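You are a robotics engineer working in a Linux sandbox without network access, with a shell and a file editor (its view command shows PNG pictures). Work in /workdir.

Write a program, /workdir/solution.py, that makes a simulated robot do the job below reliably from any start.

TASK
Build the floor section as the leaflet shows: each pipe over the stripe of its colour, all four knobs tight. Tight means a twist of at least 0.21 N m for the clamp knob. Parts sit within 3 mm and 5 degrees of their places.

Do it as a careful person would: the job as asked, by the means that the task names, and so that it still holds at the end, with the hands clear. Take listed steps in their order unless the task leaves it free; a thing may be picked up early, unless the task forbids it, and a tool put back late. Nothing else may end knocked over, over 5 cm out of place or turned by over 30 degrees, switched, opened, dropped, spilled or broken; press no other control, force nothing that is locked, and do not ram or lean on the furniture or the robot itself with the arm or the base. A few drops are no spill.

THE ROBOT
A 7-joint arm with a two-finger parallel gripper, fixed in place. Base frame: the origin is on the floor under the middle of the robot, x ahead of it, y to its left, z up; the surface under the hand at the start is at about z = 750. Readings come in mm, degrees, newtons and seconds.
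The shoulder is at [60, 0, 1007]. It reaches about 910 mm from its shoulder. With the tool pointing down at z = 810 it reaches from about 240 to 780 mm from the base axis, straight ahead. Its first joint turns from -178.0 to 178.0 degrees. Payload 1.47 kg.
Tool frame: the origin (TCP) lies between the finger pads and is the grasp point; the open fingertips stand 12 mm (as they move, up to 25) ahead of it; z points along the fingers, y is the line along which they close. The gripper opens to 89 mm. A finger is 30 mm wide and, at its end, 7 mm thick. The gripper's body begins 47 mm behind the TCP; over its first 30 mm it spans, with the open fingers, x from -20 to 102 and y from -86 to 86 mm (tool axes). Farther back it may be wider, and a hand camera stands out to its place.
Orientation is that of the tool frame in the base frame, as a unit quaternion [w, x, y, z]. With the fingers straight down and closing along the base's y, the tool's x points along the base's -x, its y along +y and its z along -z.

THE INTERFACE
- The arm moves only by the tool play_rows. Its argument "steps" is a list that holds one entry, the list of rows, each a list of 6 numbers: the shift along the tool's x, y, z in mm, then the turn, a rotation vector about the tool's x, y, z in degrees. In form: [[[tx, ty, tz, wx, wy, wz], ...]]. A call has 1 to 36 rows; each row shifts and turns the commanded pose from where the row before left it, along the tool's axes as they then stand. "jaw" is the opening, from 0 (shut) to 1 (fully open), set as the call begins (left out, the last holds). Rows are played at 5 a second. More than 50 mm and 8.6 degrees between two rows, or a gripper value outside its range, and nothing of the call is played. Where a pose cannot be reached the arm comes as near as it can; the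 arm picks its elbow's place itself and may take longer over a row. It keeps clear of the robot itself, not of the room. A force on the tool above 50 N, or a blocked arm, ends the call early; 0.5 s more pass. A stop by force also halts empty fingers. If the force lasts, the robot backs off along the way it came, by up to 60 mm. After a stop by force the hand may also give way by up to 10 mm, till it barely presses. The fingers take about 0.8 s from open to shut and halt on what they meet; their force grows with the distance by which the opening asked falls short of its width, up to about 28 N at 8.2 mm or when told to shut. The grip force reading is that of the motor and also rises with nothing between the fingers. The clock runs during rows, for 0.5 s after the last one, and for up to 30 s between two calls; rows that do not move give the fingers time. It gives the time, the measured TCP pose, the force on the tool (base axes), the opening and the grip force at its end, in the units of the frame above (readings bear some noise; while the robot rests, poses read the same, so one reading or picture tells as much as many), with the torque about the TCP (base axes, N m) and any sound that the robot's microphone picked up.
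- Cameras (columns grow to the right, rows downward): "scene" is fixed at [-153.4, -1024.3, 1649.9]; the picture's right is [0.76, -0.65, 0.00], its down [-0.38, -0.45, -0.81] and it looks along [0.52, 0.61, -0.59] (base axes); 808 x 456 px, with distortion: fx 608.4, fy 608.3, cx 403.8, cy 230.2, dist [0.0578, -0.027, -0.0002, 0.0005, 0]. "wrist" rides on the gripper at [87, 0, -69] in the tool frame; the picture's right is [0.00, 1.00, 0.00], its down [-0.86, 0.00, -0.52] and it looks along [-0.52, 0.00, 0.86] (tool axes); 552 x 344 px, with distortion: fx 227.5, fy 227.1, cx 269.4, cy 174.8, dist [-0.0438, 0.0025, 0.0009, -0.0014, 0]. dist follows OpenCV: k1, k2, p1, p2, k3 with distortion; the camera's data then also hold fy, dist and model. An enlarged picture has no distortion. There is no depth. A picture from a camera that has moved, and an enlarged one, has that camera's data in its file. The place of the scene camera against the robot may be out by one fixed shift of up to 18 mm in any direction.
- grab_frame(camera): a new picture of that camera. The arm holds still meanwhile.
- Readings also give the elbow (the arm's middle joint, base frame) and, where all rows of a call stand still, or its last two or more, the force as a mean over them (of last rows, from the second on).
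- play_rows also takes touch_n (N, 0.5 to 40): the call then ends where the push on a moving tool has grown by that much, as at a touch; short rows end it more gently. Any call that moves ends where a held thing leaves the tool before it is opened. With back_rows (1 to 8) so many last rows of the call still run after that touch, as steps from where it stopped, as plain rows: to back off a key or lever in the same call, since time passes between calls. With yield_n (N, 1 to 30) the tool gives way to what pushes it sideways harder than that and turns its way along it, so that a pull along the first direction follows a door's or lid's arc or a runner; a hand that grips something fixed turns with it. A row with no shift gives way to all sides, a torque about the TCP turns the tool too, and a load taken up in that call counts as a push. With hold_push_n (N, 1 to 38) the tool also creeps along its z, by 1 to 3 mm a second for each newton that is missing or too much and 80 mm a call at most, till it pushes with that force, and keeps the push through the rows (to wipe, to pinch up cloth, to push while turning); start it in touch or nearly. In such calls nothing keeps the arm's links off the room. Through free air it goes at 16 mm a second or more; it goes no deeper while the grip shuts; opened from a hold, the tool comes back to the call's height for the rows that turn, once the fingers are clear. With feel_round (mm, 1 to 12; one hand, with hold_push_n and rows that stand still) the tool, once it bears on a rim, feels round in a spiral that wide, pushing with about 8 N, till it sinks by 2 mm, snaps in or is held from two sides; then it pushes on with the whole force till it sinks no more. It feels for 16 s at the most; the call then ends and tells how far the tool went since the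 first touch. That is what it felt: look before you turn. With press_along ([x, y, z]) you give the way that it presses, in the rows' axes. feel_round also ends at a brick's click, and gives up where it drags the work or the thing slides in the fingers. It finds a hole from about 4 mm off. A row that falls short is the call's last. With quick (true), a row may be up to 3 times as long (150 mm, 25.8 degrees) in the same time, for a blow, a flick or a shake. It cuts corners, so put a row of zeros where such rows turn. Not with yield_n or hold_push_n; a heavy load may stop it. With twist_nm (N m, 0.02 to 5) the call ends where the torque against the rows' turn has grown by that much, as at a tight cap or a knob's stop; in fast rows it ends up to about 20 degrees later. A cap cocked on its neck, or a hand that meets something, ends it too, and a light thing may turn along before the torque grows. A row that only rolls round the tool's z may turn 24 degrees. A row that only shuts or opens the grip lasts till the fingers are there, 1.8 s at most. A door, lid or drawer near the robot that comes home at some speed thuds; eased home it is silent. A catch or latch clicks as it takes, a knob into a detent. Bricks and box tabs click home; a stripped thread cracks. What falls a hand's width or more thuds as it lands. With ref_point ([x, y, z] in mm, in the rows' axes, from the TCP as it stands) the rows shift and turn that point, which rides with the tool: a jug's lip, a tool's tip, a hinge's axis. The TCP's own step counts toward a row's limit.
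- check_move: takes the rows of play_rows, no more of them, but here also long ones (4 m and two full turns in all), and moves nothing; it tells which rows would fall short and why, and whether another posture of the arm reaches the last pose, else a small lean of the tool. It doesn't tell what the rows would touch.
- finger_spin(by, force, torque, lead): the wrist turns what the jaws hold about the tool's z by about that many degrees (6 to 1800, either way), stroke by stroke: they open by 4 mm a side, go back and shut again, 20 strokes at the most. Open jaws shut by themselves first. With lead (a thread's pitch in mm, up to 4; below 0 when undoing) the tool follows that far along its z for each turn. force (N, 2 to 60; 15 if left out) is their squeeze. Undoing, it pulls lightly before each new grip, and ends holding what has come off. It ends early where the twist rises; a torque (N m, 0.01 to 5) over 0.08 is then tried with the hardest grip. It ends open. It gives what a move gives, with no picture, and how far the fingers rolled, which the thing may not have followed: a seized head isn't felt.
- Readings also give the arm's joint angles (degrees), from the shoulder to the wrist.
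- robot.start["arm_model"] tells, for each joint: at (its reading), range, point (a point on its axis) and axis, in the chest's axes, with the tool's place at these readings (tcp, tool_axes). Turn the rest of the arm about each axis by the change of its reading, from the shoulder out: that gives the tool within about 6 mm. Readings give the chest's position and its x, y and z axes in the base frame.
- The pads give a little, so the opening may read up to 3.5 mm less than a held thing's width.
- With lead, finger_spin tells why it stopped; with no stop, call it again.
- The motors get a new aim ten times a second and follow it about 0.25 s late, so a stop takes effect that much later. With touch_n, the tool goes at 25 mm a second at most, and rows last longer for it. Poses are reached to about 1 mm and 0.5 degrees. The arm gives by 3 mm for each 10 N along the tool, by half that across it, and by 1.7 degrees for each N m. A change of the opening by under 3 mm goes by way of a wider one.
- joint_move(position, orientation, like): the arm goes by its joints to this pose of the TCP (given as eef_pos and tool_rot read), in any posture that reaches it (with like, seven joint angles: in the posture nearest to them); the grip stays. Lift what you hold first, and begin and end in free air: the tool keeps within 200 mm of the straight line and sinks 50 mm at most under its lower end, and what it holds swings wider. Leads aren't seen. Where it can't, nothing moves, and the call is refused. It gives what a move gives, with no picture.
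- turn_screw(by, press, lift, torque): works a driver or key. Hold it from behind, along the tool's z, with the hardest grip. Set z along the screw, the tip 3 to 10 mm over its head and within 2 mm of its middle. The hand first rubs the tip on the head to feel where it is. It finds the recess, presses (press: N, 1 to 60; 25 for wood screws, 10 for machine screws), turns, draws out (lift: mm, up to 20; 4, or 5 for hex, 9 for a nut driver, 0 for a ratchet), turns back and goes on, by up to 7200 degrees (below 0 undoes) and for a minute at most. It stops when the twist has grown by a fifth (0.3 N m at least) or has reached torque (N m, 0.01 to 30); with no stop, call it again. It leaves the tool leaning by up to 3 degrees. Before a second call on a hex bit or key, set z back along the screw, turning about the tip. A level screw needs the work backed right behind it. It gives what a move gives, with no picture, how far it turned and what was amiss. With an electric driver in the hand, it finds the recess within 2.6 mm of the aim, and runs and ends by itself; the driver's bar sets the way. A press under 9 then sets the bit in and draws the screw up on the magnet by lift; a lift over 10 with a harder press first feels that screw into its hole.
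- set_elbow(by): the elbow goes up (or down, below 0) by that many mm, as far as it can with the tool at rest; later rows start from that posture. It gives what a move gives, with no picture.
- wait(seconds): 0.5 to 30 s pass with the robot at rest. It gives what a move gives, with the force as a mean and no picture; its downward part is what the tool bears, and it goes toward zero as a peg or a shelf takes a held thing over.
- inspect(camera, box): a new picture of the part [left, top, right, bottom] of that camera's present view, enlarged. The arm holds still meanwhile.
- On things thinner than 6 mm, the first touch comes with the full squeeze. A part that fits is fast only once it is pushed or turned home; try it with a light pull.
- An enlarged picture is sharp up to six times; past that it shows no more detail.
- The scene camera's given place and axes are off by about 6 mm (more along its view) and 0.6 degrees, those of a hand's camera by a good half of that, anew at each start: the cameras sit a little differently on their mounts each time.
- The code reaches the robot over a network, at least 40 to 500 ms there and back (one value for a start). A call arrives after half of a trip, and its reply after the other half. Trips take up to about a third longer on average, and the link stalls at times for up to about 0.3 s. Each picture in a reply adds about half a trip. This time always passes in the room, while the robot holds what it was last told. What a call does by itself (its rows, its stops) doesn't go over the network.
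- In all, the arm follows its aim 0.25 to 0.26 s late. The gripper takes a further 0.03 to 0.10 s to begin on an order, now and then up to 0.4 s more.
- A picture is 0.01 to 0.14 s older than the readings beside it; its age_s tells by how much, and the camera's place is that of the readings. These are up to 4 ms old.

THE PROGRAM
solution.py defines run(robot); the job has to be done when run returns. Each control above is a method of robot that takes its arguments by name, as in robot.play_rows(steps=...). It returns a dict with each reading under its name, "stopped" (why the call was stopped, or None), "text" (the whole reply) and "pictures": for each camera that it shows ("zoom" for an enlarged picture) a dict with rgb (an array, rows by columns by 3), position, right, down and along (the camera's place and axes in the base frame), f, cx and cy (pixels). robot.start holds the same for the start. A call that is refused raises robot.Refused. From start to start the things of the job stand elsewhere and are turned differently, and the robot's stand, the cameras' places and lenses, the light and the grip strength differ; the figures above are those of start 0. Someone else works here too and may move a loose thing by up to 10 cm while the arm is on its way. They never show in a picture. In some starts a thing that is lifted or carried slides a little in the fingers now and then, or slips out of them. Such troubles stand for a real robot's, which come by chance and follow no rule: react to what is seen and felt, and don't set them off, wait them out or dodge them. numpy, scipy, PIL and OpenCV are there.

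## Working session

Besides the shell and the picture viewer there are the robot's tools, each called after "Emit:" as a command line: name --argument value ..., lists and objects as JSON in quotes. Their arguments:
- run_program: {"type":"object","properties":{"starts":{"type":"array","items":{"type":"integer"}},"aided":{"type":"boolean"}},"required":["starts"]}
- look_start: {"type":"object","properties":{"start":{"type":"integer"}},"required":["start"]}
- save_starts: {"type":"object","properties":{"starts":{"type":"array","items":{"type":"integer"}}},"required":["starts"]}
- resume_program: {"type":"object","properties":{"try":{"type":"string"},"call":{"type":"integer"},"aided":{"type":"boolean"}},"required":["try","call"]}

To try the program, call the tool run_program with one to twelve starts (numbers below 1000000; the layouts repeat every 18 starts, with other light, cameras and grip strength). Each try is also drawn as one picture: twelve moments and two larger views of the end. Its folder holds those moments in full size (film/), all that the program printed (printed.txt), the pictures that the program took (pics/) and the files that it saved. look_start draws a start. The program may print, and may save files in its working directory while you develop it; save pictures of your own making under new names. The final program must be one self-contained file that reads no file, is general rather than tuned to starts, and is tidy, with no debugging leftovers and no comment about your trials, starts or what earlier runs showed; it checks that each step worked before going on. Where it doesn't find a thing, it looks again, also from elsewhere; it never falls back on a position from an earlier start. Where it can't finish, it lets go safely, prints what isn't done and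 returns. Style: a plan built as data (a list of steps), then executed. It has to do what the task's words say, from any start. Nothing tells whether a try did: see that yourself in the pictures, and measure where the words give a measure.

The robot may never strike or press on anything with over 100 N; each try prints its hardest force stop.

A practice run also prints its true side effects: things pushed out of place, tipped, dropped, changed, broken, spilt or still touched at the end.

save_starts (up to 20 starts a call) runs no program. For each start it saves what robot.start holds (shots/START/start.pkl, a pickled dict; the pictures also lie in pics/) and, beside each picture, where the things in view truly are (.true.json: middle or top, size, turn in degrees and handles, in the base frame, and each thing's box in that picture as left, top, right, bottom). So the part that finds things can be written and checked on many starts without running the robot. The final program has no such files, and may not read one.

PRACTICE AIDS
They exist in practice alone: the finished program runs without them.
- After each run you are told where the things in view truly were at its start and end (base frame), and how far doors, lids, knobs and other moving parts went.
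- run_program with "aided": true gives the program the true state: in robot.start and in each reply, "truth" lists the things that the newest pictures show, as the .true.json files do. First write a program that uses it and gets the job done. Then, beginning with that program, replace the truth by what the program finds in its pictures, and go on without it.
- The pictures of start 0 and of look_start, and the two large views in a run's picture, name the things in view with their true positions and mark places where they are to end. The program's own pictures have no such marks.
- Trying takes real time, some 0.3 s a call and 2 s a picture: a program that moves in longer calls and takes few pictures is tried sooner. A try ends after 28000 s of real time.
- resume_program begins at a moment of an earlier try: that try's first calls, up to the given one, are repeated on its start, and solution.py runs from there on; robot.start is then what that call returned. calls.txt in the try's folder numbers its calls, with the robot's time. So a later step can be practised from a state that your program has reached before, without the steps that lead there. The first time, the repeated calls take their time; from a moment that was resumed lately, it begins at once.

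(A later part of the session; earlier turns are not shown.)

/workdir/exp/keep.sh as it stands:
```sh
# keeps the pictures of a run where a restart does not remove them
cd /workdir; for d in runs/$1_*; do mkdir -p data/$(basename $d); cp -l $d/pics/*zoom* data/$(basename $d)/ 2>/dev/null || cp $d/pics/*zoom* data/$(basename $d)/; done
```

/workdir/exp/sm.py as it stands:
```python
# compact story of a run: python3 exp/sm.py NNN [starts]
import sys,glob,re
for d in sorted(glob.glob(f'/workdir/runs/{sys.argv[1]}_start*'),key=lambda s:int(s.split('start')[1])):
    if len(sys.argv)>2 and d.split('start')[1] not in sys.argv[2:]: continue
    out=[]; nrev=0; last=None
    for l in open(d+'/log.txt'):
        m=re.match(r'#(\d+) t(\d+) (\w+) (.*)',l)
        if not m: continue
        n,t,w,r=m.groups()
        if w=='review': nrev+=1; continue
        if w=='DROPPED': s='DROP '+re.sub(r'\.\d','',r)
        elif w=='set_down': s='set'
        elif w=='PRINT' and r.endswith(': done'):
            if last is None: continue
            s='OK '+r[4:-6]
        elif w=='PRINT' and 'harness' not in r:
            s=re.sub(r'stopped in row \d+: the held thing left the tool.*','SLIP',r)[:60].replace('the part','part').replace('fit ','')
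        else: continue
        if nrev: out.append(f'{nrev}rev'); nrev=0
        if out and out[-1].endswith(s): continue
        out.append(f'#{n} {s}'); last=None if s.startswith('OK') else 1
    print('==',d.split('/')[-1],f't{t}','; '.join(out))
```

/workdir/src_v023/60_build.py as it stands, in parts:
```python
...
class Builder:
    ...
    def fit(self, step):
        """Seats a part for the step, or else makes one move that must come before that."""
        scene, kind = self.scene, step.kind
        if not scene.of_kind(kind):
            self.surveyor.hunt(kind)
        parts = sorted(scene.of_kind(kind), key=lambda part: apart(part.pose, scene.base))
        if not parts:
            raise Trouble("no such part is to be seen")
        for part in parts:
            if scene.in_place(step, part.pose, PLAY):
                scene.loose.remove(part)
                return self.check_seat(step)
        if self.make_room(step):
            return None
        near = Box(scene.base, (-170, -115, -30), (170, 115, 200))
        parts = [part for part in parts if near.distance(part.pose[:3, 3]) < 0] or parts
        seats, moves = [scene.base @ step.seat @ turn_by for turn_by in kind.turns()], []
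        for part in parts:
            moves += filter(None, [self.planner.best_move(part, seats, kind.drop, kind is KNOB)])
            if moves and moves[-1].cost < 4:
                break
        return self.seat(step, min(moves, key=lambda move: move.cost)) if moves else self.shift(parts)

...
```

Emit:
run_program --starts '[19,23,26,28,30,34,20,22,24,27,32,35]' --aided true

```text
start 19: the program ran to its end; ended at 2591 s after 1301 calls; force stops 0; side effects: none; picture: runs/023_start19/film.png
truly, at the start (base frame, mm): floor section base middle [499.0, -110.0, 808.0], turned 90.0 degrees; fluted dowel middle [217.0, 127.0, 770.0], turned -100.0 degrees; fluted dowel middle [294.0, 356.0, 770.0], turned -5.0 degrees; fluted dowel middle [376.0, -116.0, 770.0], turned -79.0 degrees; fluted dowel middle [336.0, -18.0, 770.0], turned 15.0 degrees; fluted dowel middle [301.0, 428.0, 770.0], turned -19.0 degrees; fluted dowel middle [229.0, 275.0, 770.0], turned 160.0 degrees; notched joist middle [409.0, 128.0, 781.0], turned -85.0 degrees; pipe guard middle [664.0, -425.0, 759.0], turned -81.0 degrees; notched joist middle [471.0, 223.0, 781.0], turned -89.0 degrees; pipe guard middle [413.0, -502.0, 759.0], turned 62.0 degrees; notched joist middle [539.0, 390.0, 781.0], turned -42.0 degrees; pipe guard middle [279.0, -508.0, 759.0], turned 137.0 degrees; red pipe middle [250.0, -95.0, 766.0], turned -90.0 degrees; blue pipe middle [296.0, -95.0, 766.0], turned -90.0 degrees; floor batten middle [415.0, -303.0, 759.0], turned 0.0 degrees
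truly, at the end (base frame, mm): floor section base middle [498.0, -110.0, 808.0], turned 90.0 degrees; notched joist middle [499.0, -235.0, 807.0], turned -90.0 degrees; pipe guard middle [498.0, 16.0, 832.0], turned -90.0 degrees; notched joist middle [498.0, -110.0, 807.0], turned -90.0 degrees; pipe guard middle [499.0, -235.0, 832.0], turned 90.0 degrees; notched joist middle [498.0, 15.0, 807.0], turned -90.0 degrees; pipe guard middle [498.0, -110.0, 832.0], turned -90.0 degrees; red pipe middle [517.0, -109.0, 830.0], turned -90.0 degrees; blue pipe middle [480.0, -110.0, 830.0], turned 90.0 degrees; floor batten middle [566.0, -111.0, 848.0], turned -90.0 degrees; floor batten middle [430.0, -110.0, 848.0], turned -90.0 degrees; clamp knob middle [566.0, -170.0, 875.0], turned -45.0 degrees; clamp knob middle [566.0, -50.0, 875.0], turned 90.0 degrees; clamp knob middle [430.0, -171.0, 875.0], turned 120.0 degrees; clamp knob middle [430.0, -51.0, 875.0], turned 12.0 degrees; dowel stand middle [265.0, 220.0, 760.0], turned -90.0 degrees
#1300 t2564 SKIPPED red pipe 1
#1301 t2591 Not done: fit blue pipe 1, fit guard 1, fit guard 2, fit guard 3, inspect the section
calls 1301 pics 397 clock 2591.2 cpu 663

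start 23: the program ran to its end; ended at 1440 s after 753 calls; force stops 0; side effects: none; picture: runs/023_start23/film.png
truly, at the start (base frame, mm): floor section base middle [547.0, 16.0, 808.0], turned 84.0 degrees; fluted dowel middle [441.0, 403.0, 770.0], turned 50.0 degrees; fluted dowel middle [360.0, 467.0, 770.0], turned 119.0 degrees; fluted dowel middle [399.0, 448.0, 770.0], turned -105.0 degrees; fluted dowel middle [436.0, 375.0, 770.0], turned -16.0 degrees; fluted dowel middle [421.0, 342.0, 770.0], turned -25.0 degrees; fluted dowel middle [371.0, 545.0, 770.0], turned 75.0 degrees; notched joist middle [577.0, 221.0, 781.0], turned -92.0 degrees; pipe guard middle [656.0, -397.0, 759.0], turned -63.0 degrees; notched joist middle [618.0, 311.0, 781.0], turned 97.0 degrees; pipe guard middle [519.0, -359.0, 759.0], turned -30.0 degrees; notched joist middle [565.0, 393.0, 781.0], turned -89.0 degrees; pipe guard middle [731.0, -266.0, 759.0], turned -35.0 degrees; red pipe middle [341.0, 8.0, 766.0], turned -84.0 degrees; blue pipe middle [387.0, 12.0, 766.0], turned -84.0 degrees; floor batten middle [488.0, -233.0, 759.0], turned 5.0 degrees
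truly, at the end (base frame, mm): floor section base middle [547.0, 16.0, 808.0], turned 84.0 degrees; fluted dowel middle [487.0, 23.0, 778.0], turned 117.0 degrees; fluted dowel middle [603.0, 266.0, 755.0], turned 80.0 degrees; fluted dowel middle [607.0, 9.0, 778.0], turned -88.0 degrees; fluted dowel middle [593.0, -115.0, 778.0], turned -84.0 degrees; fluted dowel middle [474.0, -102.0, 778.0], turned -90.0 degrees; fluted dowel middle [502.0, 147.0, 778.0], turned 30.0 degrees; notched joist middle [577.0, 221.0, 781.0], turned -92.0 degrees; pipe guard middle [656.0, -397.0, 759.0], turned -63.0 degrees; notched joist middle [618.0, 311.0, 781.0], turned 97.0 degrees; pipe guard middle [519.0, -359.0, 759.0], turned -30.0 degrees; notched joist middle [565.0, 393.0, 781.0], turned -89.0 degrees; pipe guard middle [731.0, -266.0, 759.0], turned -35.0 degrees; red pipe middle [341.0, 8.0, 766.0], turned -84.0 degrees; blue pipe middle [387.0, 12.0, 766.0], turned -84.0 degrees; floor batten middle [488.0, -233.0, 759.0], turned 5.0 degrees
#752 t1424 SKIPPED dowel 6
#753 t1440 Not done: fit joist 1, fit joist 2, fit joist 3, fit red pipe 1, fit blue pipe 1, fit guard 1, fit guard 2, fit guard 3, fit batten 1, fit batten 2, fit knob 1, fit knob 2, fit knob 3, fit knob 4, inspect the section
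calls 753 pics 317 clock 1439.5 cpu 383

start 26: the program ran to its end; ended at 1029 s after 461 calls; force stops 0; side effects: none; picture: runs/023_start26/film.png
truly, at the start (base frame, mm): floor section base middle [531.0, -93.0, 808.0], turned -85.0 degrees; fluted dowel middle [274.0, 279.0, 770.0], turned -121.0 degrees; fluted dowel middle [307.0, 107.0, 770.0], turned -11.0 degrees; fluted dowel middle [602.0, 147.0, 770.0], turned 17.0 degrees; fluted dowel middle [426.0, 292.0, 770.0], turned -66.0 degrees; fluted dowel middle [438.0, 428.0, 770.0], turned -160.0 degrees; fluted dowel middle [559.0, 413.0, 770.0], turned 151.0 degrees; notched joist middle [461.0, 132.0, 781.0], turned -95.0 degrees; pipe guard middle [424.0, -608.0, 759.0], turned 41.0 degrees; notched joist middle [548.0, 205.0, 781.0], turned -97.0 degrees; pipe guard middle [537.0, -530.0, 759.0], turned -161.0 degrees; notched joist middle [651.0, 338.0, 781.0], turned 77.0 degrees; pipe guard middle [685.0, -395.0, 759.0], turned 60.0 degrees; red pipe middle [296.0, -78.0, 766.0], turned -99.0 degrees; blue pipe middle [342.0, -85.0, 766.0], turned -99.0 degrees; floor batten middle [439.0, -314.0, 759.0], turned -1.0 degrees
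truly, at the end (base frame, mm): floor section base middle [531.0, -93.0, 808.0], turned -85.0 degrees; fluted dowel middle [519.0, 85.0, 755.0], turned -126.0 degrees; fluted dowel middle [581.0, 37.0, 778.0], turned -98.0 degrees; fluted dowel middle [461.0, 27.0, 778.0], turned -47.0 degrees; fluted dowel middle [472.0, -98.0, 778.0], turned 177.0 degrees; fluted dowel middle [591.0, -88.0, 778.0], turned 30.0 degrees; notched joist middle [461.0, 132.0, 781.0], turned -95.0 degrees; pipe guard middle [424.0, -608.0, 759.0], turned 41.0 degrees; notched joist middle [548.0, 205.0, 781.0], turned -97.0 degrees; pipe guard middle [537.0, -530.0, 759.0], turned -161.0 degrees; notched joist middle [717.0, 264.0, 781.0], turned 75.0 degrees; pipe guard middle [685.0, -395.0, 759.0], turned 60.0 degrees; red pipe middle [296.0, -78.0, 766.0], turned -99.0 degrees; blue pipe middle [342.0, -85.0, 766.0], turned -99.0 degrees; floor batten middle [439.0, -314.0, 759.0], turned -1.0 degrees; floor batten middle [410.0, -420.0, 759.0], turned 2.0 degrees
#460 t1009 SKIPPED dowel 5
#461 t1029 Not done: fit dowel 6, fit joist 1, fit joist 2, fit joist 3, fit red pipe 1, fit blue pipe 1, fit guard 1, fit guard 2, fit guard 3, fit batten 1, fit batten 2, fit knob 1, fit knob 2, fit knob 3, fit knob 4, inspect the section
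calls 461 pics 187 clock 1028.6 cpu 341

start 28: the program ran to its end; ended at 1767 s after 826 calls; force stops 0; side effects: none; picture: runs/023_start28/film.png
truly, at the start (base frame, mm): floor section base middle [556.0, 131.0, 808.0], turned -90.0 degrees; fluted dowel middle [380.0, 585.0, 770.0], turned 49.0 degrees; fluted dowel middle [307.0, 350.0, 770.0], turned -115.0 degrees; fluted dowel middle [320.0, 386.0, 770.0], turned -16.0 degrees; fluted dowel middle [433.0, 616.0, 770.0], turned 174.0 degrees; fluted dowel middle [460.0, 391.0, 770.0], turned -25.0 degrees; fluted dowel middle [362.0, 305.0, 770.0], turned 147.0 degrees; notched joist middle [571.0, 333.0, 781.0], turned -99.0 degrees; pipe guard middle [420.0, -329.0, 759.0], turned -75.0 degrees; notched joist middle [666.0, 431.0, 781.0], turned 90.0 degrees; pipe guard middle [521.0, -342.0, 759.0], turned -157.0 degrees; notched joist middle [656.0, 514.0, 781.0], turned -79.0 degrees; pipe guard middle [747.0, -265.0, 759.0], turned -111.0 degrees; red pipe middle [334.0, 123.0, 766.0], turned -95.0 degrees; blue pipe middle [380.0, 119.0, 766.0], turned -95.0 degrees; floor batten middle [499.0, -104.0, 759.0], turned -1.0 degrees
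truly, at the end (base frame, mm): floor section base middle [556.0, 131.0, 808.0], turned -90.0 degrees; fluted dowel middle [616.0, 130.0, 778.0], turned -164.0 degrees; fluted dowel middle [495.0, 131.0, 778.0], turned -1.0 degrees; fluted dowel middle [615.0, 5.0, 778.0], turned 140.0 degrees; fluted dowel middle [496.0, 256.0, 778.0], turned -97.0 degrees; fluted dowel middle [617.0, 255.0, 778.0], turned -162.0 degrees; notched joist middle [571.0, 333.0, 781.0], turned -99.0 degrees; pipe guard middle [420.0, -329.0, 759.0], turned -75.0 degrees; notched joist middle [666.0, 431.0, 781.0], turned 90.0 degrees; pipe guard middle [521.0, -342.0, 759.0], turned -157.0 degrees; notched joist middle [656.0, 514.0, 781.0], turned -79.0 degrees; pipe guard middle [747.0, -265.0, 759.0], turned -111.0 degrees; red pipe middle [334.0, 123.0, 766.0], turned -95.0 degrees; blue pipe middle [380.0, 119.0, 766.0], turned -95.0 degrees; floor batten middle [499.0, -104.0, 759.0], turned -1.0 degrees; floor batten middle [471.0, -212.0, 759.0], turned 5.0 degrees
#825 t1766 SKIPPED dowel 6
#826 t1767 Not done: fit joist 1, fit joist 2, fit joist 3, fit red pipe 1, fit blue pipe 1, fit guard 1, fit guard 2, fit guard 3, fit batten 1, fit batten 2, fit knob 1, fit knob 2, fit knob 3, fit knob 4, inspect the section
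calls 826 pics 346 clock 1766.6 cpu 492

start 30: the program ran to its end; ended at 1368 s after 644 calls; force stops 0; side effects: none; picture: runs/023_start30/film.png
truly, at the start (base frame, mm): floor section base middle [496.0, 69.0, 808.0], turned -97.0 degrees; fluted dowel middle [470.0, 477.0, 770.0], turned 142.0 degrees; fluted dowel middle [275.0, 312.0, 770.0], turned -142.0 degrees; fluted dowel middle [311.0, 242.0, 770.0], turned -108.0 degrees; fluted dowel middle [262.0, 247.0, 770.0], turned -107.0 degrees; fluted dowel middle [251.0, 67.0, 770.0], turned 128.0 degrees; fluted dowel middle [272.0, 562.0, 770.0], turned 9.0 degrees; notched joist middle [509.0, 288.0, 781.0], turned -90.0 degrees; pipe guard middle [398.0, -429.0, 759.0], turned -36.0 degrees; notched joist middle [560.0, 362.0, 781.0], turned -82.0 degrees; pipe guard middle [544.0, -359.0, 759.0], turned -177.0 degrees; notched joist middle [592.0, 436.0, 781.0], turned -87.0 degrees; pipe guard middle [691.0, -354.0, 759.0], turned 27.0 degrees; red pipe middle [300.0, 55.0, 766.0], turned -90.0 degrees; blue pipe middle [346.0, 55.0, 766.0], turned -90.0 degrees; floor batten middle [447.0, -161.0, 759.0], turned -2.0 degrees
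truly, at the end (base frame, mm): floor section base middle [496.0, 69.0, 808.0], turned -97.0 degrees; fluted dowel middle [541.0, -62.0, 778.0], turned -144.0 degrees; fluted dowel middle [436.0, 76.0, 778.0], turned -72.0 degrees; fluted dowel middle [451.0, 200.0, 778.0], turned -73.0 degrees; fluted dowel middle [556.0, 62.0, 778.0], turned -20.0 degrees; fluted dowel middle [570.0, 186.0, 778.0], turned -159.0 degrees; fluted dowel middle [458.0, 330.0, 755.0], turned 1.0 degrees; notched joist middle [509.0, 288.0, 781.0], turned -90.0 degrees; pipe guard middle [398.0, -429.0, 759.0], turned -36.0 degrees; notched joist middle [560.0, 362.0, 781.0], turned -82.0 degrees; pipe guard middle [544.0, -359.0, 759.0], turned -177.0 degrees; notched joist middle [661.0, 483.0, 781.0], turned -86.0 degrees; pipe guard middle [691.0, -354.0, 759.0], turned 27.0 degrees; red pipe middle [300.0, 55.0, 766.0], turned -90.0 degrees; blue pipe middle [346.0, 55.0, 766.0], turned -90.0 degrees; floor batten middle [447.0, -161.0, 759.0], turned -2.0 degrees
#643 t1367 SKIPPED dowel 6
#644 t1368 Not done: fit joist 1, fit joist 2, fit joist 3, fit red pipe 1, fit blue pipe 1, fit guard 1, fit guard 2, fit guard 3, fit batten 1, fit batten 2, fit knob 1, fit knob 2, fit knob 3, fit knob 4, inspect the section
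calls 644 pics 265 clock 1368.1 cpu 391

start 34: the program ran to its end; ended at 1446 s after 659 calls; force stops 0; side effects: none; picture: runs/023_start34/film.png
truly, at the start (base frame, mm): floor section base middle [496.0, 20.0, 808.0], turned -95.0 degrees; fluted dowel middle [360.0, 252.0, 755.0], turned 141.0 degrees; fluted dowel middle [474.0, 469.0, 770.0], turned -111.0 degrees; fluted dowel middle [428.0, 302.0, 770.0], turned 139.0 degrees; fluted dowel middle [456.0, 512.0, 770.0], turned 120.0 degrees; fluted dowel middle [377.0, 239.0, 770.0], turned 179.0 degrees; fluted dowel middle [272.0, 202.0, 770.0], turned -175.0 degrees; notched joist middle [567.0, 225.0, 781.0], turned 94.0 degrees; pipe guard middle [385.0, -462.0, 759.0], turned 50.0 degrees; notched joist middle [618.0, 294.0, 781.0], turned -90.0 degrees; pipe guard middle [521.0, -414.0, 759.0], turned 140.0 degrees; notched joist middle [466.0, 351.0, 781.0], turned -92.0 degrees; pipe guard middle [715.0, -392.0, 759.0], turned 137.0 degrees; red pipe middle [306.0, 17.0, 766.0], turned -90.0 degrees; blue pipe middle [352.0, 17.0, 766.0], turned -90.0 degrees; floor batten middle [450.0, -200.0, 759.0], turned 2.0 degrees
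truly, at the end (base frame, mm): floor section base middle [496.0, 20.0, 808.0], turned -95.0 degrees; fluted dowel middle [545.0, -110.0, 778.0], turned -131.0 degrees; fluted dowel middle [555.0, 15.0, 778.0], turned -25.0 degrees; fluted dowel middle [447.0, 149.0, 778.0], turned 78.0 degrees; fluted dowel middle [436.0, 25.0, 778.0], turned 121.0 degrees; fluted dowel middle [566.0, 139.0, 778.0], turned 112.0 degrees; fluted dowel middle [314.0, 168.0, 755.0], turned -178.0 degrees; notched joist middle [567.0, 225.0, 781.0], turned 94.0 degrees; pipe guard middle [385.0, -462.0, 759.0], turned 50.0 degrees; notched joist middle [618.0, 294.0, 781.0], turned -90.0 degrees; pipe guard middle [521.0, -414.0, 759.0], turned 140.0 degrees; notched joist middle [466.0, 351.0, 781.0], turned -92.0 degrees; pipe guard middle [715.0, -392.0, 759.0], turned 137.0 degrees; red pipe middle [306.0, 17.0, 766.0], turned -90.0 degrees; blue pipe middle [353.0, 17.0, 766.0], turned -90.0 degrees; floor batten middle [450.0, -200.0, 759.0], turned 2.0 degrees
#658 t1428 SKIPPED dowel 6
#659 t1446 Not done: fit joist 1, fit joist 2, fit joist 3, fit red pipe 1, fit blue pipe 1, fit guard 1, fit guard 2, fit guard 3, fit batten 1, fit batten 2, fit knob 1, fit knob 2, fit knob 3, fit knob 4, inspect the section
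calls 659 pics 264 clock 1446.3 cpu 344

start 20: the program ran to its end; ended at 2277 s after 1197 calls; force stops 0; side effects: none; picture: runs/023_start20/film.png
truly, at the start (base frame, mm): floor section base middle [444.0, 74.0, 808.0], turned -83.0 degrees; fluted dowel middle [217.0, 221.0, 770.0], turned -33.0 degrees; fluted dowel middle [361.0, 332.0, 770.0], turned -45.0 degrees; fluted dowel middle [342.0, 377.0, 770.0], turned 73.0 degrees; fluted dowel middle [248.0, 247.0, 770.0], turned 27.0 degrees; fluted dowel middle [501.0, 539.0, 770.0], turned -37.0 degrees; fluted dowel middle [348.0, 437.0, 770.0], turned 111.0 degrees; notched joist middle [460.0, 278.0, 781.0], turned -89.0 degrees; pipe guard middle [312.0, -421.0, 759.0], turned 144.0 degrees; notched joist middle [554.0, 348.0, 781.0], turned -90.0 degrees; pipe guard middle [464.0, -402.0, 759.0], turned 13.0 degrees; notched joist middle [479.0, 422.0, 781.0], turned -97.0 degrees; pipe guard middle [733.0, -341.0, 759.0], turned 58.0 degrees; red pipe middle [250.0, 55.0, 766.0], turned -90.0 degrees; blue pipe middle [296.0, 55.0, 766.0], turned -90.0 degrees; floor batten middle [396.0, -149.0, 759.0], turned 0.0 degrees
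truly, at the end (base frame, mm): floor section base middle [442.0, 75.0, 808.0], turned -84.0 degrees; notched joist middle [430.0, 198.0, 807.0], turned -84.0 degrees; pipe guard middle [455.0, -51.0, 832.0], turned -84.0 degrees; notched joist middle [443.0, 75.0, 807.0], turned -84.0 degrees; pipe guard middle [431.0, 198.0, 832.0], turned 96.0 degrees; notched joist middle [456.0, -50.0, 807.0], turned -84.0 degrees; pipe guard middle [442.0, 75.0, 832.0], turned 96.0 degrees; red pipe middle [424.0, 73.0, 830.0], turned -84.0 degrees; blue pipe middle [460.0, 83.0, 830.0], turned -84.0 degrees; floor batten middle [375.0, 67.0, 848.0], turned 96.0 degrees; floor batten middle [511.0, 81.0, 848.0], turned 96.0 degrees; clamp knob middle [504.0, 141.0, 875.0], turned 156.0 degrees; clamp knob middle [516.0, 22.0, 875.0], turned -145.0 degrees; clamp knob middle [369.0, 127.0, 875.0], turned 66.0 degrees; clamp knob middle [381.0, 8.0, 875.0], turned -25.0 degrees; dowel stand middle [265.0, 370.0, 760.0], turned -90.0 degrees
#1196 t2264 SKIPPED blue pipe 1
#1197 t2277 Not done: fit guard 1, fit guard 2, fit guard 3, inspect the section
calls 1197 pics 395 clock 2276.6 cpu 406

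start 22: the program ran to its end; ended at 2164 s after 1251 calls; force stops 0; side effects: none; picture: runs/023_start22/film.png
truly, at the start (base frame, mm): floor section base middle [427.0, 64.0, 808.0], turned -90.0 degrees; fluted dowel middle [218.0, 304.0, 770.0], turned -35.0 degrees; fluted dowel middle [237.0, 521.0, 770.0], turned -123.0 degrees; fluted dowel middle [213.0, 352.0, 770.0], turned -49.0 degrees; fluted dowel middle [285.0, 483.0, 770.0], turned -7.0 degrees; fluted dowel middle [222.0, 558.0, 770.0], turned -79.0 degrees; fluted dowel middle [556.0, 185.0, 770.0], turned 16.0 degrees; notched joist middle [465.0, 287.0, 781.0], turned -89.0 degrees; pipe guard middle [290.0, -358.0, 759.0], turned -163.0 degrees; notched joist middle [486.0, 349.0, 781.0], turned -86.0 degrees; pipe guard middle [383.0, -415.0, 759.0], turned 170.0 degrees; notched joist middle [510.0, 488.0, 781.0], turned 76.0 degrees; pipe guard middle [637.0, -359.0, 759.0], turned 57.0 degrees; red pipe middle [205.0, -45.0, 758.0], turned -92.0 degrees; blue pipe middle [296.0, 55.0, 766.0], turned -90.0 degrees; floor batten middle [413.0, -165.0, 759.0], turned 1.0 degrees
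truly, at the end (base frame, mm): floor section base middle [427.0, 66.0, 808.0], turned -90.0 degrees; notched joist middle [428.0, 190.0, 807.0], turned -90.0 degrees; pipe guard middle [428.0, 190.0, 832.0], turned -90.0 degrees; notched joist middle [428.0, 66.0, 807.0], turned -90.0 degrees; pipe guard middle [427.0, -59.0, 832.0], turned -90.0 degrees; notched joist middle [427.0, -60.0, 807.0], turned -90.0 degrees; pipe guard middle [427.0, 66.0, 832.0], turned 90.0 degrees; red pipe middle [410.0, 65.0, 830.0], turned 90.0 degrees; blue pipe middle [446.0, 66.0, 830.0], turned -90.0 degrees; floor batten middle [360.0, 66.0, 848.0], turned 90.0 degrees; floor batten middle [496.0, 66.0, 848.0], turned 90.0 degrees; clamp knob middle [359.0, 6.0, 875.0], turned 95.0 degrees; clamp knob middle [495.0, 126.0, 875.0], turned -14.0 degrees; clamp knob middle [495.0, 6.0, 875.0], turned -151.0 degrees; clamp knob middle [359.0, 126.0, 875.0], turned -58.0 degrees; dowel stand middle [265.0, 370.0, 760.0], turned -90.0 degrees
#1250 t2163 SKIPPED red pipe 1
#1251 t2164 Not done: fit blue pipe 1, fit guard 1, fit guard 2, fit guard 3, inspect the section
calls 1251 pics 369 clock 2164.0 cpu 412

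start 24: the program ran to its end; ended at 1975 s after 1109 calls; force stops 0; side effects: none; picture: runs/023_start24/film.png
truly, at the start (base frame, mm): floor section base middle [473.0, 42.0, 808.0], turned -89.0 degrees; fluted dowel middle [246.0, 440.0, 770.0], turned 158.0 degrees; fluted dowel middle [514.0, 434.0, 770.0], turned -128.0 degrees; fluted dowel middle [352.0, 439.0, 770.0], turned 118.0 degrees; fluted dowel middle [319.0, 194.0, 770.0], turned 60.0 degrees; fluted dowel middle [216.0, 103.0, 770.0], turned 118.0 degrees; fluted dowel middle [308.0, 306.0, 770.0], turned 123.0 degrees; notched joist middle [465.0, 237.0, 781.0], turned -89.0 degrees; pipe guard middle [269.0, -398.0, 759.0], turned -72.0 degrees; notched joist middle [463.0, 318.0, 781.0], turned -80.0 degrees; pipe guard middle [400.0, -445.0, 759.0], turned -170.0 degrees; notched joist middle [318.0, 511.0, 781.0], turned -85.0 degrees; pipe guard middle [618.0, -430.0, 759.0], turned 119.0 degrees; red pipe middle [268.0, -6.0, 766.0], turned -92.0 degrees; blue pipe middle [314.0, -7.0, 766.0], turned -92.0 degrees; floor batten middle [393.0, -217.0, 759.0], turned 0.0 degrees
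truly, at the end (base frame, mm): floor section base middle [472.0, 44.0, 808.0], turned -90.0 degrees; notched joist middle [472.0, 169.0, 807.0], turned -90.0 degrees; pipe guard middle [421.0, 340.0, 759.0], turned -45.0 degrees; notched joist middle [472.0, 44.0, 807.0], turned -90.0 degrees; pipe guard middle [480.0, -239.0, 759.0], turned -135.0 degrees; notched joist middle [471.0, -81.0, 807.0], turned -90.0 degrees; pipe guard middle [301.0, -221.0, 759.0], turned -135.0 degrees; red pipe middle [453.0, 39.0, 830.0], turned -90.0 degrees; blue pipe middle [490.0, 53.0, 830.0], turned 90.0 degrees; floor batten middle [540.0, 44.0, 848.0], turned 89.0 degrees; floor batten middle [405.0, 45.0, 848.0], turned 90.0 degrees; clamp knob middle [540.0, 104.0, 875.0], turned -134.0 degrees; clamp knob middle [404.0, 104.0, 875.0], turned 120.0 degrees; clamp knob middle [540.0, -16.0, 875.0], turned -29.0 degrees; clamp knob middle [404.0, -16.0, 875.0], turned 163.0 degrees; dowel stand middle [265.0, 320.0, 760.0], turned -90.0 degrees
#1108 t1956 SKIPPED red pipe 1
#1109 t1975 Not done: fit blue pipe 1, fit guard 1, fit guard 2, fit guard 3, inspect the section
calls 1109 pics 280 clock 1974.6 cpu 291

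start 27: the program ran to its end; ended at 1235 s after 669 calls; force stops 0; side effects: none; picture: runs/023_start27/film.png
truly, at the start (base frame, mm): floor section base middle [467.0, 147.0, 808.0], turned -88.0 degrees; fluted dowel middle [418.0, 423.0, 770.0], turned -169.0 degrees; fluted dowel middle [551.0, 673.0, 770.0], turned -48.0 degrees; fluted dowel middle [328.0, 573.0, 770.0], turned 153.0 degrees; fluted dowel middle [209.0, 440.0, 770.0], turned 78.0 degrees; fluted dowel middle [614.0, 528.0, 770.0], turned -34.0 degrees; fluted dowel middle [301.0, 610.0, 770.0], turned 21.0 degrees; notched joist middle [551.0, 398.0, 781.0], turned -94.0 degrees; pipe guard middle [310.0, -284.0, 759.0], turned 89.0 degrees; notched joist middle [520.0, 480.0, 781.0], turned -94.0 degrees; pipe guard middle [466.0, -279.0, 759.0], turned 9.0 degrees; notched joist middle [465.0, 543.0, 781.0], turned -89.0 degrees; pipe guard middle [611.0, -325.0, 759.0], turned 114.0 degrees; red pipe middle [275.0, 167.0, 766.0], turned -91.0 degrees; blue pipe middle [321.0, 166.0, 766.0], turned -91.0 degrees; floor batten middle [403.0, -48.0, 759.0], turned 0.0 degrees
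truly, at the end (base frame, mm): floor section base middle [468.0, 146.0, 808.0], turned -88.0 degrees; notched joist middle [464.0, 271.0, 807.0], turned -88.0 degrees; pipe guard middle [469.0, 146.0, 832.0], turned 92.0 degrees; notched joist middle [468.0, 146.0, 807.0], turned -88.0 degrees; pipe guard middle [464.0, 271.0, 832.0], turned 92.0 degrees; notched joist middle [472.0, 21.0, 807.0], turned -88.0 degrees; pipe guard middle [473.0, 21.0, 832.0], turned 92.0 degrees; red pipe middle [450.0, 148.0, 830.0], turned -88.0 degrees; blue pipe middle [487.0, 148.0, 830.0], turned -88.0 degrees; floor batten middle [400.0, 143.0, 848.0], turned 92.0 degrees; floor batten middle [536.0, 148.0, 848.0], turned -88.0 degrees; clamp knob middle [534.0, 208.0, 875.0], turned -133.0 degrees; clamp knob middle [398.0, 203.0, 875.0], turned 61.0 degrees; clamp knob middle [538.0, 88.0, 875.0], turned 167.0 degrees; clamp knob middle [402.0, 83.0, 875.0], turned -148.0 degrees; leaflet middle [699.0, 132.0, 883.0], turned -93.0 degrees
calls 669 pics 174 clock 1235.1 cpu 138

start 32: the program ran to its end; ended at 922 s after 467 calls; force stops 0; side effects: none; picture: runs/023_start32/film.png
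truly, at the start (base frame, mm): floor section base middle [477.0, -50.0, 808.0], turned -91.0 degrees; fluted dowel middle [332.0, 157.0, 770.0], turned -22.0 degrees; fluted dowel middle [293.0, 417.0, 770.0], turned 21.0 degrees; fluted dowel middle [295.0, 148.0, 770.0], turned 174.0 degrees; fluted dowel middle [307.0, 373.0, 770.0], turned -44.0 degrees; fluted dowel middle [427.0, 132.0, 770.0], turned -49.0 degrees; fluted dowel middle [196.0, 208.0, 770.0], turned 27.0 degrees; notched joist middle [465.0, 187.0, 781.0], turned -89.0 degrees; pipe guard middle [278.0, -446.0, 759.0], turned -145.0 degrees; notched joist middle [533.0, 253.0, 781.0], turned -93.0 degrees; pipe guard middle [493.0, -435.0, 759.0], turned 72.0 degrees; notched joist middle [551.0, 375.0, 781.0], turned -91.0 degrees; pipe guard middle [554.0, -530.0, 759.0], turned 1.0 degrees; red pipe middle [240.0, -50.0, 766.0], turned -91.0 degrees; blue pipe middle [286.0, -50.0, 766.0], turned -91.0 degrees; floor batten middle [381.0, -261.0, 759.0], turned -3.0 degrees
truly, at the end (base frame, mm): floor section base middle [477.0, -50.0, 808.0], turned -91.0 degrees; fluted dowel middle [419.0, 75.0, 778.0], turned 36.0 degrees; fluted dowel middle [487.0, 232.0, 755.0], turned -93.0 degrees; fluted dowel middle [537.0, -51.0, 778.0], turned 146.0 degrees; fluted dowel middle [539.0, 74.0, 778.0], turned 77.0 degrees; fluted dowel middle [417.0, -50.0, 778.0], turned -142.0 degrees; notched joist middle [465.0, 187.0, 781.0], turned -89.0 degrees; pipe guard middle [278.0, -446.0, 759.0], turned -145.0 degrees; notched joist middle [533.0, 253.0, 781.0], turned -93.0 degrees; pipe guard middle [493.0, -435.0, 759.0], turned 72.0 degrees; notched joist middle [551.0, 375.0, 781.0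], turned -91.0 degrees; pipe guard middle [554.0, -530.0, 759.0], turned 1.0 degrees; red pipe middle [240.0, -50.0, 766.0], turned -91.0 degrees; blue pipe middle [286.0, -50.0, 766.0], turned -91.0 degrees; floor batten middle [381.0, -261.0, 759.0], turned -3.0 degrees; floor batten middle [426.0, -339.0, 759.0], turned 0.0 degrees
#466 t905 SKIPPED dowel 6
#467 t922 Not done: fit joist 1, fit joist 2, fit joist 3, fit red pipe 1, fit blue pipe 1, fit guard 1, fit guard 2, fit guard 3, fit batten 1, fit batten 2, fit knob 1, fit knob 2, fit knob 3, fit knob 4, inspect the section
calls 467 pics 186 clock 921.9 cpu 271

start 35: the program ran to its end; ended at 1874 s after 943 calls; force stops 0; side effects: none; picture: runs/023_start35/film.png
truly, at the start (base frame, mm): floor section base middle [537.0, 48.0, 808.0], turned -93.0 degrees; fluted dowel middle [268.0, 279.0, 770.0], turned -70.0 degrees; fluted dowel middle [390.0, 514.0, 770.0], turned 83.0 degrees; fluted dowel middle [304.0, 239.0, 770.0], turned -89.0 degrees; fluted dowel middle [473.0, 410.0, 770.0], turned -121.0 degrees; fluted dowel middle [443.0, 502.0, 770.0], turned -154.0 degrees; fluted dowel middle [349.0, 504.0, 770.0], turned -49.0 degrees; notched joist middle [514.0, 258.0, 781.0], turned -87.0 degrees; pipe guard middle [327.0, -281.0, 759.0], turned 16.0 degrees; notched joist middle [546.0, 353.0, 781.0], turned -93.0 degrees; pipe guard middle [507.0, -428.0, 759.0], turned 88.0 degrees; notched joist middle [561.0, 503.0, 781.0], turned -16.0 degrees; pipe guard middle [562.0, -359.0, 759.0], turned -89.0 degrees; red pipe middle [337.0, 46.0, 766.0], turned -82.0 degrees; blue pipe middle [383.0, 52.0, 766.0], turned -82.0 degrees; floor batten middle [434.0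, -171.0, 759.0], turned 0.0 degrees
truly, at the end (base frame, mm): floor section base middle [537.0, 48.0, 808.0], turned -93.0 degrees; notched joist middle [543.0, 173.0, 807.0], turned -93.0 degrees; pipe guard middle [593.0, 122.0, 816.0], turned 84.0 degrees; notched joist middle [538.0, 47.0, 807.0], turned -93.0 degrees; pipe guard middle [538.0, 47.0, 832.0], turned 87.0 degrees; notched joist middle [532.0, -77.0, 807.0], turned 87.0 degrees; pipe guard middle [544.0, 173.0, 832.0], turned -92.0 degrees; red pipe middle [520.0, 49.0, 830.0], turned -93.0 degrees; blue pipe middle [556.0, 46.0, 830.0], turned -93.0 degrees; floor batten middle [434.0, -171.0, 759.0], turned 0.0 degrees; floor batten middle [530.0, -254.0, 759.0], turned -1.0 degrees; clamp knob middle [375.0, 274.0, 760.0], turned -57.0 degrees; clamp knob middle [400.0, 359.0, 760.0], turned 103.0 degrees; clamp knob middle [439.0, 580.0, 760.0], turned 98.0 degrees; clamp knob middle [408.0, 430.0, 760.0], turned 91.0 degrees; dowel stand middle [315.0, 370.0, 760.0], turned -90.0 degrees
#942 t1873 SKIPPED guard 3
#943 t1874 Not done: fit batten 1, fit batten 2, fit knob 1, fit knob 2, fit knob 3, fit knob 4, inspect the section
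calls 943 pics 365 clock 1874.0 cpu 508
```

```bash
cd /workdir; sh exp/keep.sh 023; python3 exp/sm.py 023 | sed -E "s/the hand can't get at part/NOGRIP/g; s/no such part is to be seen/UNSEEN/g" | cut -c1-1300; grep -l CRASH runs/023*/log.txt
```

```text
== 023_start19 t2591 #72 DROP dowel from [ 411 -171  912]; 2rev; #122 OK dowel 1; #329 DROP red pipe from [ 436 -121  900]; 1rev; #361 OK red pipe 1; #373 DROP blue pipe from [ 442 -112  900]; 1rev; #404 OK blue pipe 1; #456 DROP guard from [ 278 -507  844]; 1rev; #489 OK guard 3; #514 batten 1: the base is not to be made out; #517 OK batten 1; #530 DROP batten from [ 516 -200  901]; 2rev; #561 set; #631 OK blue pipe 1; #727 DROP knob from [458 -91 902]; 1rev; #759 OK knob 1; #804 set; #828 OK knob 3; #837 set; #881 OK knob 4; 2rev; #902 red pipe 1: NOGRIP; 4rev; #971 red pipe 1: UNSEEN; 3rev; #1030 red pipe 1: UNSEEN; 3rev; #1093 red pipe 1: UNSEEN; 4rev; #1161 red pipe 1: UNSEEN; 4rev; #1229 red pipe 1: UNSEEN; 4rev; #1300 red pipe 1: UNSEEN; #1300 SKIPPED red pipe 1; #1301 Not done: blue pipe 1, guard 1, guard 2, gua
== 023_start20 t2277 1rev; #216 joist 1: part is not where it was seen before; #238 OK joist 1; #272 DROP joist from [512  61 923]; 2rev; #312 OK joist 3; #364 DROP guard from [ 463 -402  800]; 1rev; #386 guard 1: SLIP; 1rev; #420 OK guard 1; #477 DROP batten from [ 477 -244  844]; 1rev; #509 OK batten 1; #601 DROP knob from [603 522 823]; 2rev; #631 set; 1rev; #658 set; 1rev; #683 set; 1rev; #709 set; 1rev; #733 set; #760 OK knob 4; 2rev; #780 blue pipe 1: NOGRIP; 3rev; #836 blue pipe 1: UNSEEN; 3rev; #896 blue pipe 1: UNSEEN; 3rev; #959 blue pipe 1: UNSEEN; 3rev; #1016 blue pipe 1: UNSEEN; 3rev; #1076 blue pipe 1: UNSEEN; 3rev; #1139 blue pipe 1: UNSEEN; 3rev; #1196 blue pipe 1: UNSEEN; #1196 SKIPPED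 blue pipe 1; #1197 Not done: guard 1, guard 2, guard 3, inspect the
== 023_start22 t2164 #137 DROP dowel from [285. 483. 812.]; 2rev; #181 OK dowel 4; #217 set; 1rev; #254 OK dowel 6; 1rev; #313 joist 3: the hand touched something 26 mm above the grip; #336 OK joist 3; #435 DROP guard from [ 421 -336  856]; 1rev; #469 OK guard 3; #638 DROP knob from [309 545 823]; 2rev; #670 set; 1rev; #696 set; 1rev; #723 set; #827 OK knob 4; 2rev; #849 red pipe 1: NOGRIP; 3rev; #907 red pipe 1: UNSEEN; 3rev; #940 red pipe 1: NOGRIP; 3rev; #1000 red pipe 1: UNSEEN; 3rev; #1064 red pipe 1: UNSEEN; 3rev; #1126 red pipe 1: UNSEEN; 3rev; #1186 red pipe 1: UNSEEN; 3rev; #1249 red pipe 1: UNSEEN; #1250 SKIPPED red pipe 1; #1251 Not done: blue pipe 1, guard 1, guard 2, gua
== 023_start23 t1440 #160 DROP dowel from [482 257 893]; 2rev; #206 OK dowel 5; 2rev; #228 dowel 6: NOGRIP; 2rev; #248 dowel 6: NOGRIP; 5rev; #328 dowel 6: UNSEEN; 4rev; #400 dowel 6: UNSEEN; 6rev; #492 dowel 6: UNSEEN; 4rev; #562 dowel 6: UNSEEN; 4rev; #632 dowel 6: UNSEEN; 3rev; #693 dowel 6: UNSEEN; 3rev; #752 dowel 6: UNSEEN; #752 SKIPPED dowel 6; #753 Not done: joist 1, joist 2, joist 3, red pip
== 023_start24 t1975 1rev; #255 joist 3: the hand touched something 26 mm above the grip; #276 OK joist 3; #284 red pipe 1: the fingers are empty; 1rev; #317 OK red pipe 1; #406 DROP guard from [474 -82 901]; 2rev; #450 OK guard 3; #584 set; #588 DROP knob from [559 421 845]; 2rev; #620 set; 1rev; #644 set; 1rev; #672 set; 1rev; #698 set; 1rev; #725 set; #872 OK knob 4; 2rev; #892 red pipe 1: NOGRIP; 2rev; #925 set; 1rev; #968 red pipe 1: the fingers closed to 0 mm, not to 16; 3rev; #1031 set; 1rev; #1047 red pipe 1: NOGRIP; 3rev; #1108 red pipe 1: UNSEEN; #1108 SKIPPED red pipe 1; #1109 Not done: blue pipe 1, guard 1, guard 2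, gua
== 023_start26 t1029 #69 DROP dowel from [589.   66 912]; 4rev; #110 dowel 1: NOGRIP; 2rev; #130 dowel 1: NOGRIP; 1rev; #140 dowel 1: NOGRIP; #160 OK dowel 1; #195 DROP dowel from [539  69 912]; 3rev; #228 dowel 3: NOGRIP; #252 OK dowel 3; #278 dowel 5: the spot chosen for a new grip is not bare; 2rev; #299 dowel 5: NOGRIP; 2rev; #319 dowel 5: NOGRIP; 1rev; #329 dowel 5: NOGRIP; 2rev; #349 dowel 5: NOGRIP; 1rev; #359 dowel 5: NOGRIP; 2rev; #379 dowel 5: NOGRIP; 2rev; #399 dowel 5: NOGRIP; 3rev; #460 dowel 5: UNSEEN; #460 SKIPPED dowel 5; #461 Not done: dowel 6, joist 1, joist 2, joist 3
== 023_start27 t1235 #212 DROP joist from [551 397 890]; 1rev; #245 OK joist 1; #273 joist 3: SLIP; 1rev; #305 OK joist 3; #339 DROP blue pipe from [342 143 900]; 2rev; #386 OK blue pipe 1; 1rev; #404 guard 1: the fingers closed to 0 mm, not to 44; #426 OK guard 1; #458 DROP guard from [ 597 -210  860]; 1rev; #492 OK guard 3; #582 DROP knob from [401 269.  902]; 2rev; #612 set; #638 OK knob 3; 1rev; #669 The floor section is built.
== 023_start28 t1767 #159 DROP dowel from [611.  222 912]; 4rev; #204 dowel 5: NOGRIP; 2rev; #226 dowel 5: NOGRIP; 1rev; #236 dowel 5: NOGRIP; #261 OK dowel 5; 3rev; #293 dowel 6: NOGRIP; 4rev; #365 dowel 6: UNSEEN; 3rev; #427 dowel 6: UNSEEN; 4rev; #501 dowel 6: UNSEEN; 3rev; #562 dowel 6: UNSEEN; 3rev; #626 dowel 6: UNSEEN; 4rev; #700 dowel 6: UNSEEN; 3rev; #760 dowel 6: UNSEEN; 3rev; #824 dowel 6: UNSEEN; #825 SKIPPED dowel 6; #826 Not done: joist 1, joist 2, joist 3, red pip
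== 023_start30 t1368 #190 DROP dowel from [456.  316 878. ]; 4rev; #232 dowel 6: NOGRIP; 2rev; #253 dowel 6: NOGRIP; 4rev; #322 dowel 6: UNSEEN; 4rev; #390 dowel 6: UNSEEN; 4rev; #461 dowel 6: UNSEEN; 3rev; #522 dowel 6: UNSEEN; 3rev; #580 dowel 6: UNSEEN; 3rev; #642 dowel 6: UNSEEN; #643 SKIPPED dowel 6; #644 Not done: joist 1, joist 2, joist 3, red pip
== 023_start32 t922 1rev; #194 DROP dowel from [467 168 895]; 2rev; #218 dowel 6: the spot chosen for a new grip is not bare; 2rev; #238 dowel 6: NOGRIP; 2rev; #258 dowel 6: NOGRIP; 2rev; #279 dowel 6: NOGRIP; 1rev; #289 dowel 6: NOGRIP; 3rev; #346 dowel 6: UNSEEN; 3rev; #406 dowel 6: UNSEEN; 3rev; #466 dowel 6: UNSEEN; #466 SKIPPED dowel 6; #467 Not done: joist 1, joist 2, joist 3, red pip
== 023_start34 t1446 1rev; #102 DROP dowel from [328 196 893]; 2rev; #149 OK dowel 2; #205 set; 1rev; #247 OK dowel 5; 2rev; #270 dowel 6: NOGRIP; 2rev; #291 dowel 6: NOGRIP; 1rev; #303 dowel 6: NOGRIP; 3rev; #363 dowel 6: UNSEEN; 3rev; #421 dowel 6: UNSEEN; 3rev; #480 dowel 6: UNSEEN; 3rev; #541 dowel 6: UNSEEN; 3rev; #599 dowel 6: UNSEEN; 3rev; #658 dowel 6: UNSEEN; #658 SKIPPED dowel 6; #659 Not done: joist 1, joist 2, joist 3, red pip
== 023_start35 t1874 #306 DROP guard from [547 130 901]; 4rev; #371 OK guard 1; 4rev; #462 guard 3: UNSEEN; 3rev; #522 guard 3: UNSEEN; 3rev; #581 guard 3: UNSEEN; 3rev; #642 guard 3: UNSEEN; 3rev; #702 guard 3: UNSEEN; 3rev; #761 guard 3: UNSEEN; 3rev; #822 guard 3: UNSEEN; 3rev; #882 guard 3: UNSEEN; 3rev; #941 guard 3: UNSEEN; #942 SKIPPED guard 3; #943 Not done: batten 1, batten 2, knob 1, knob 2
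```

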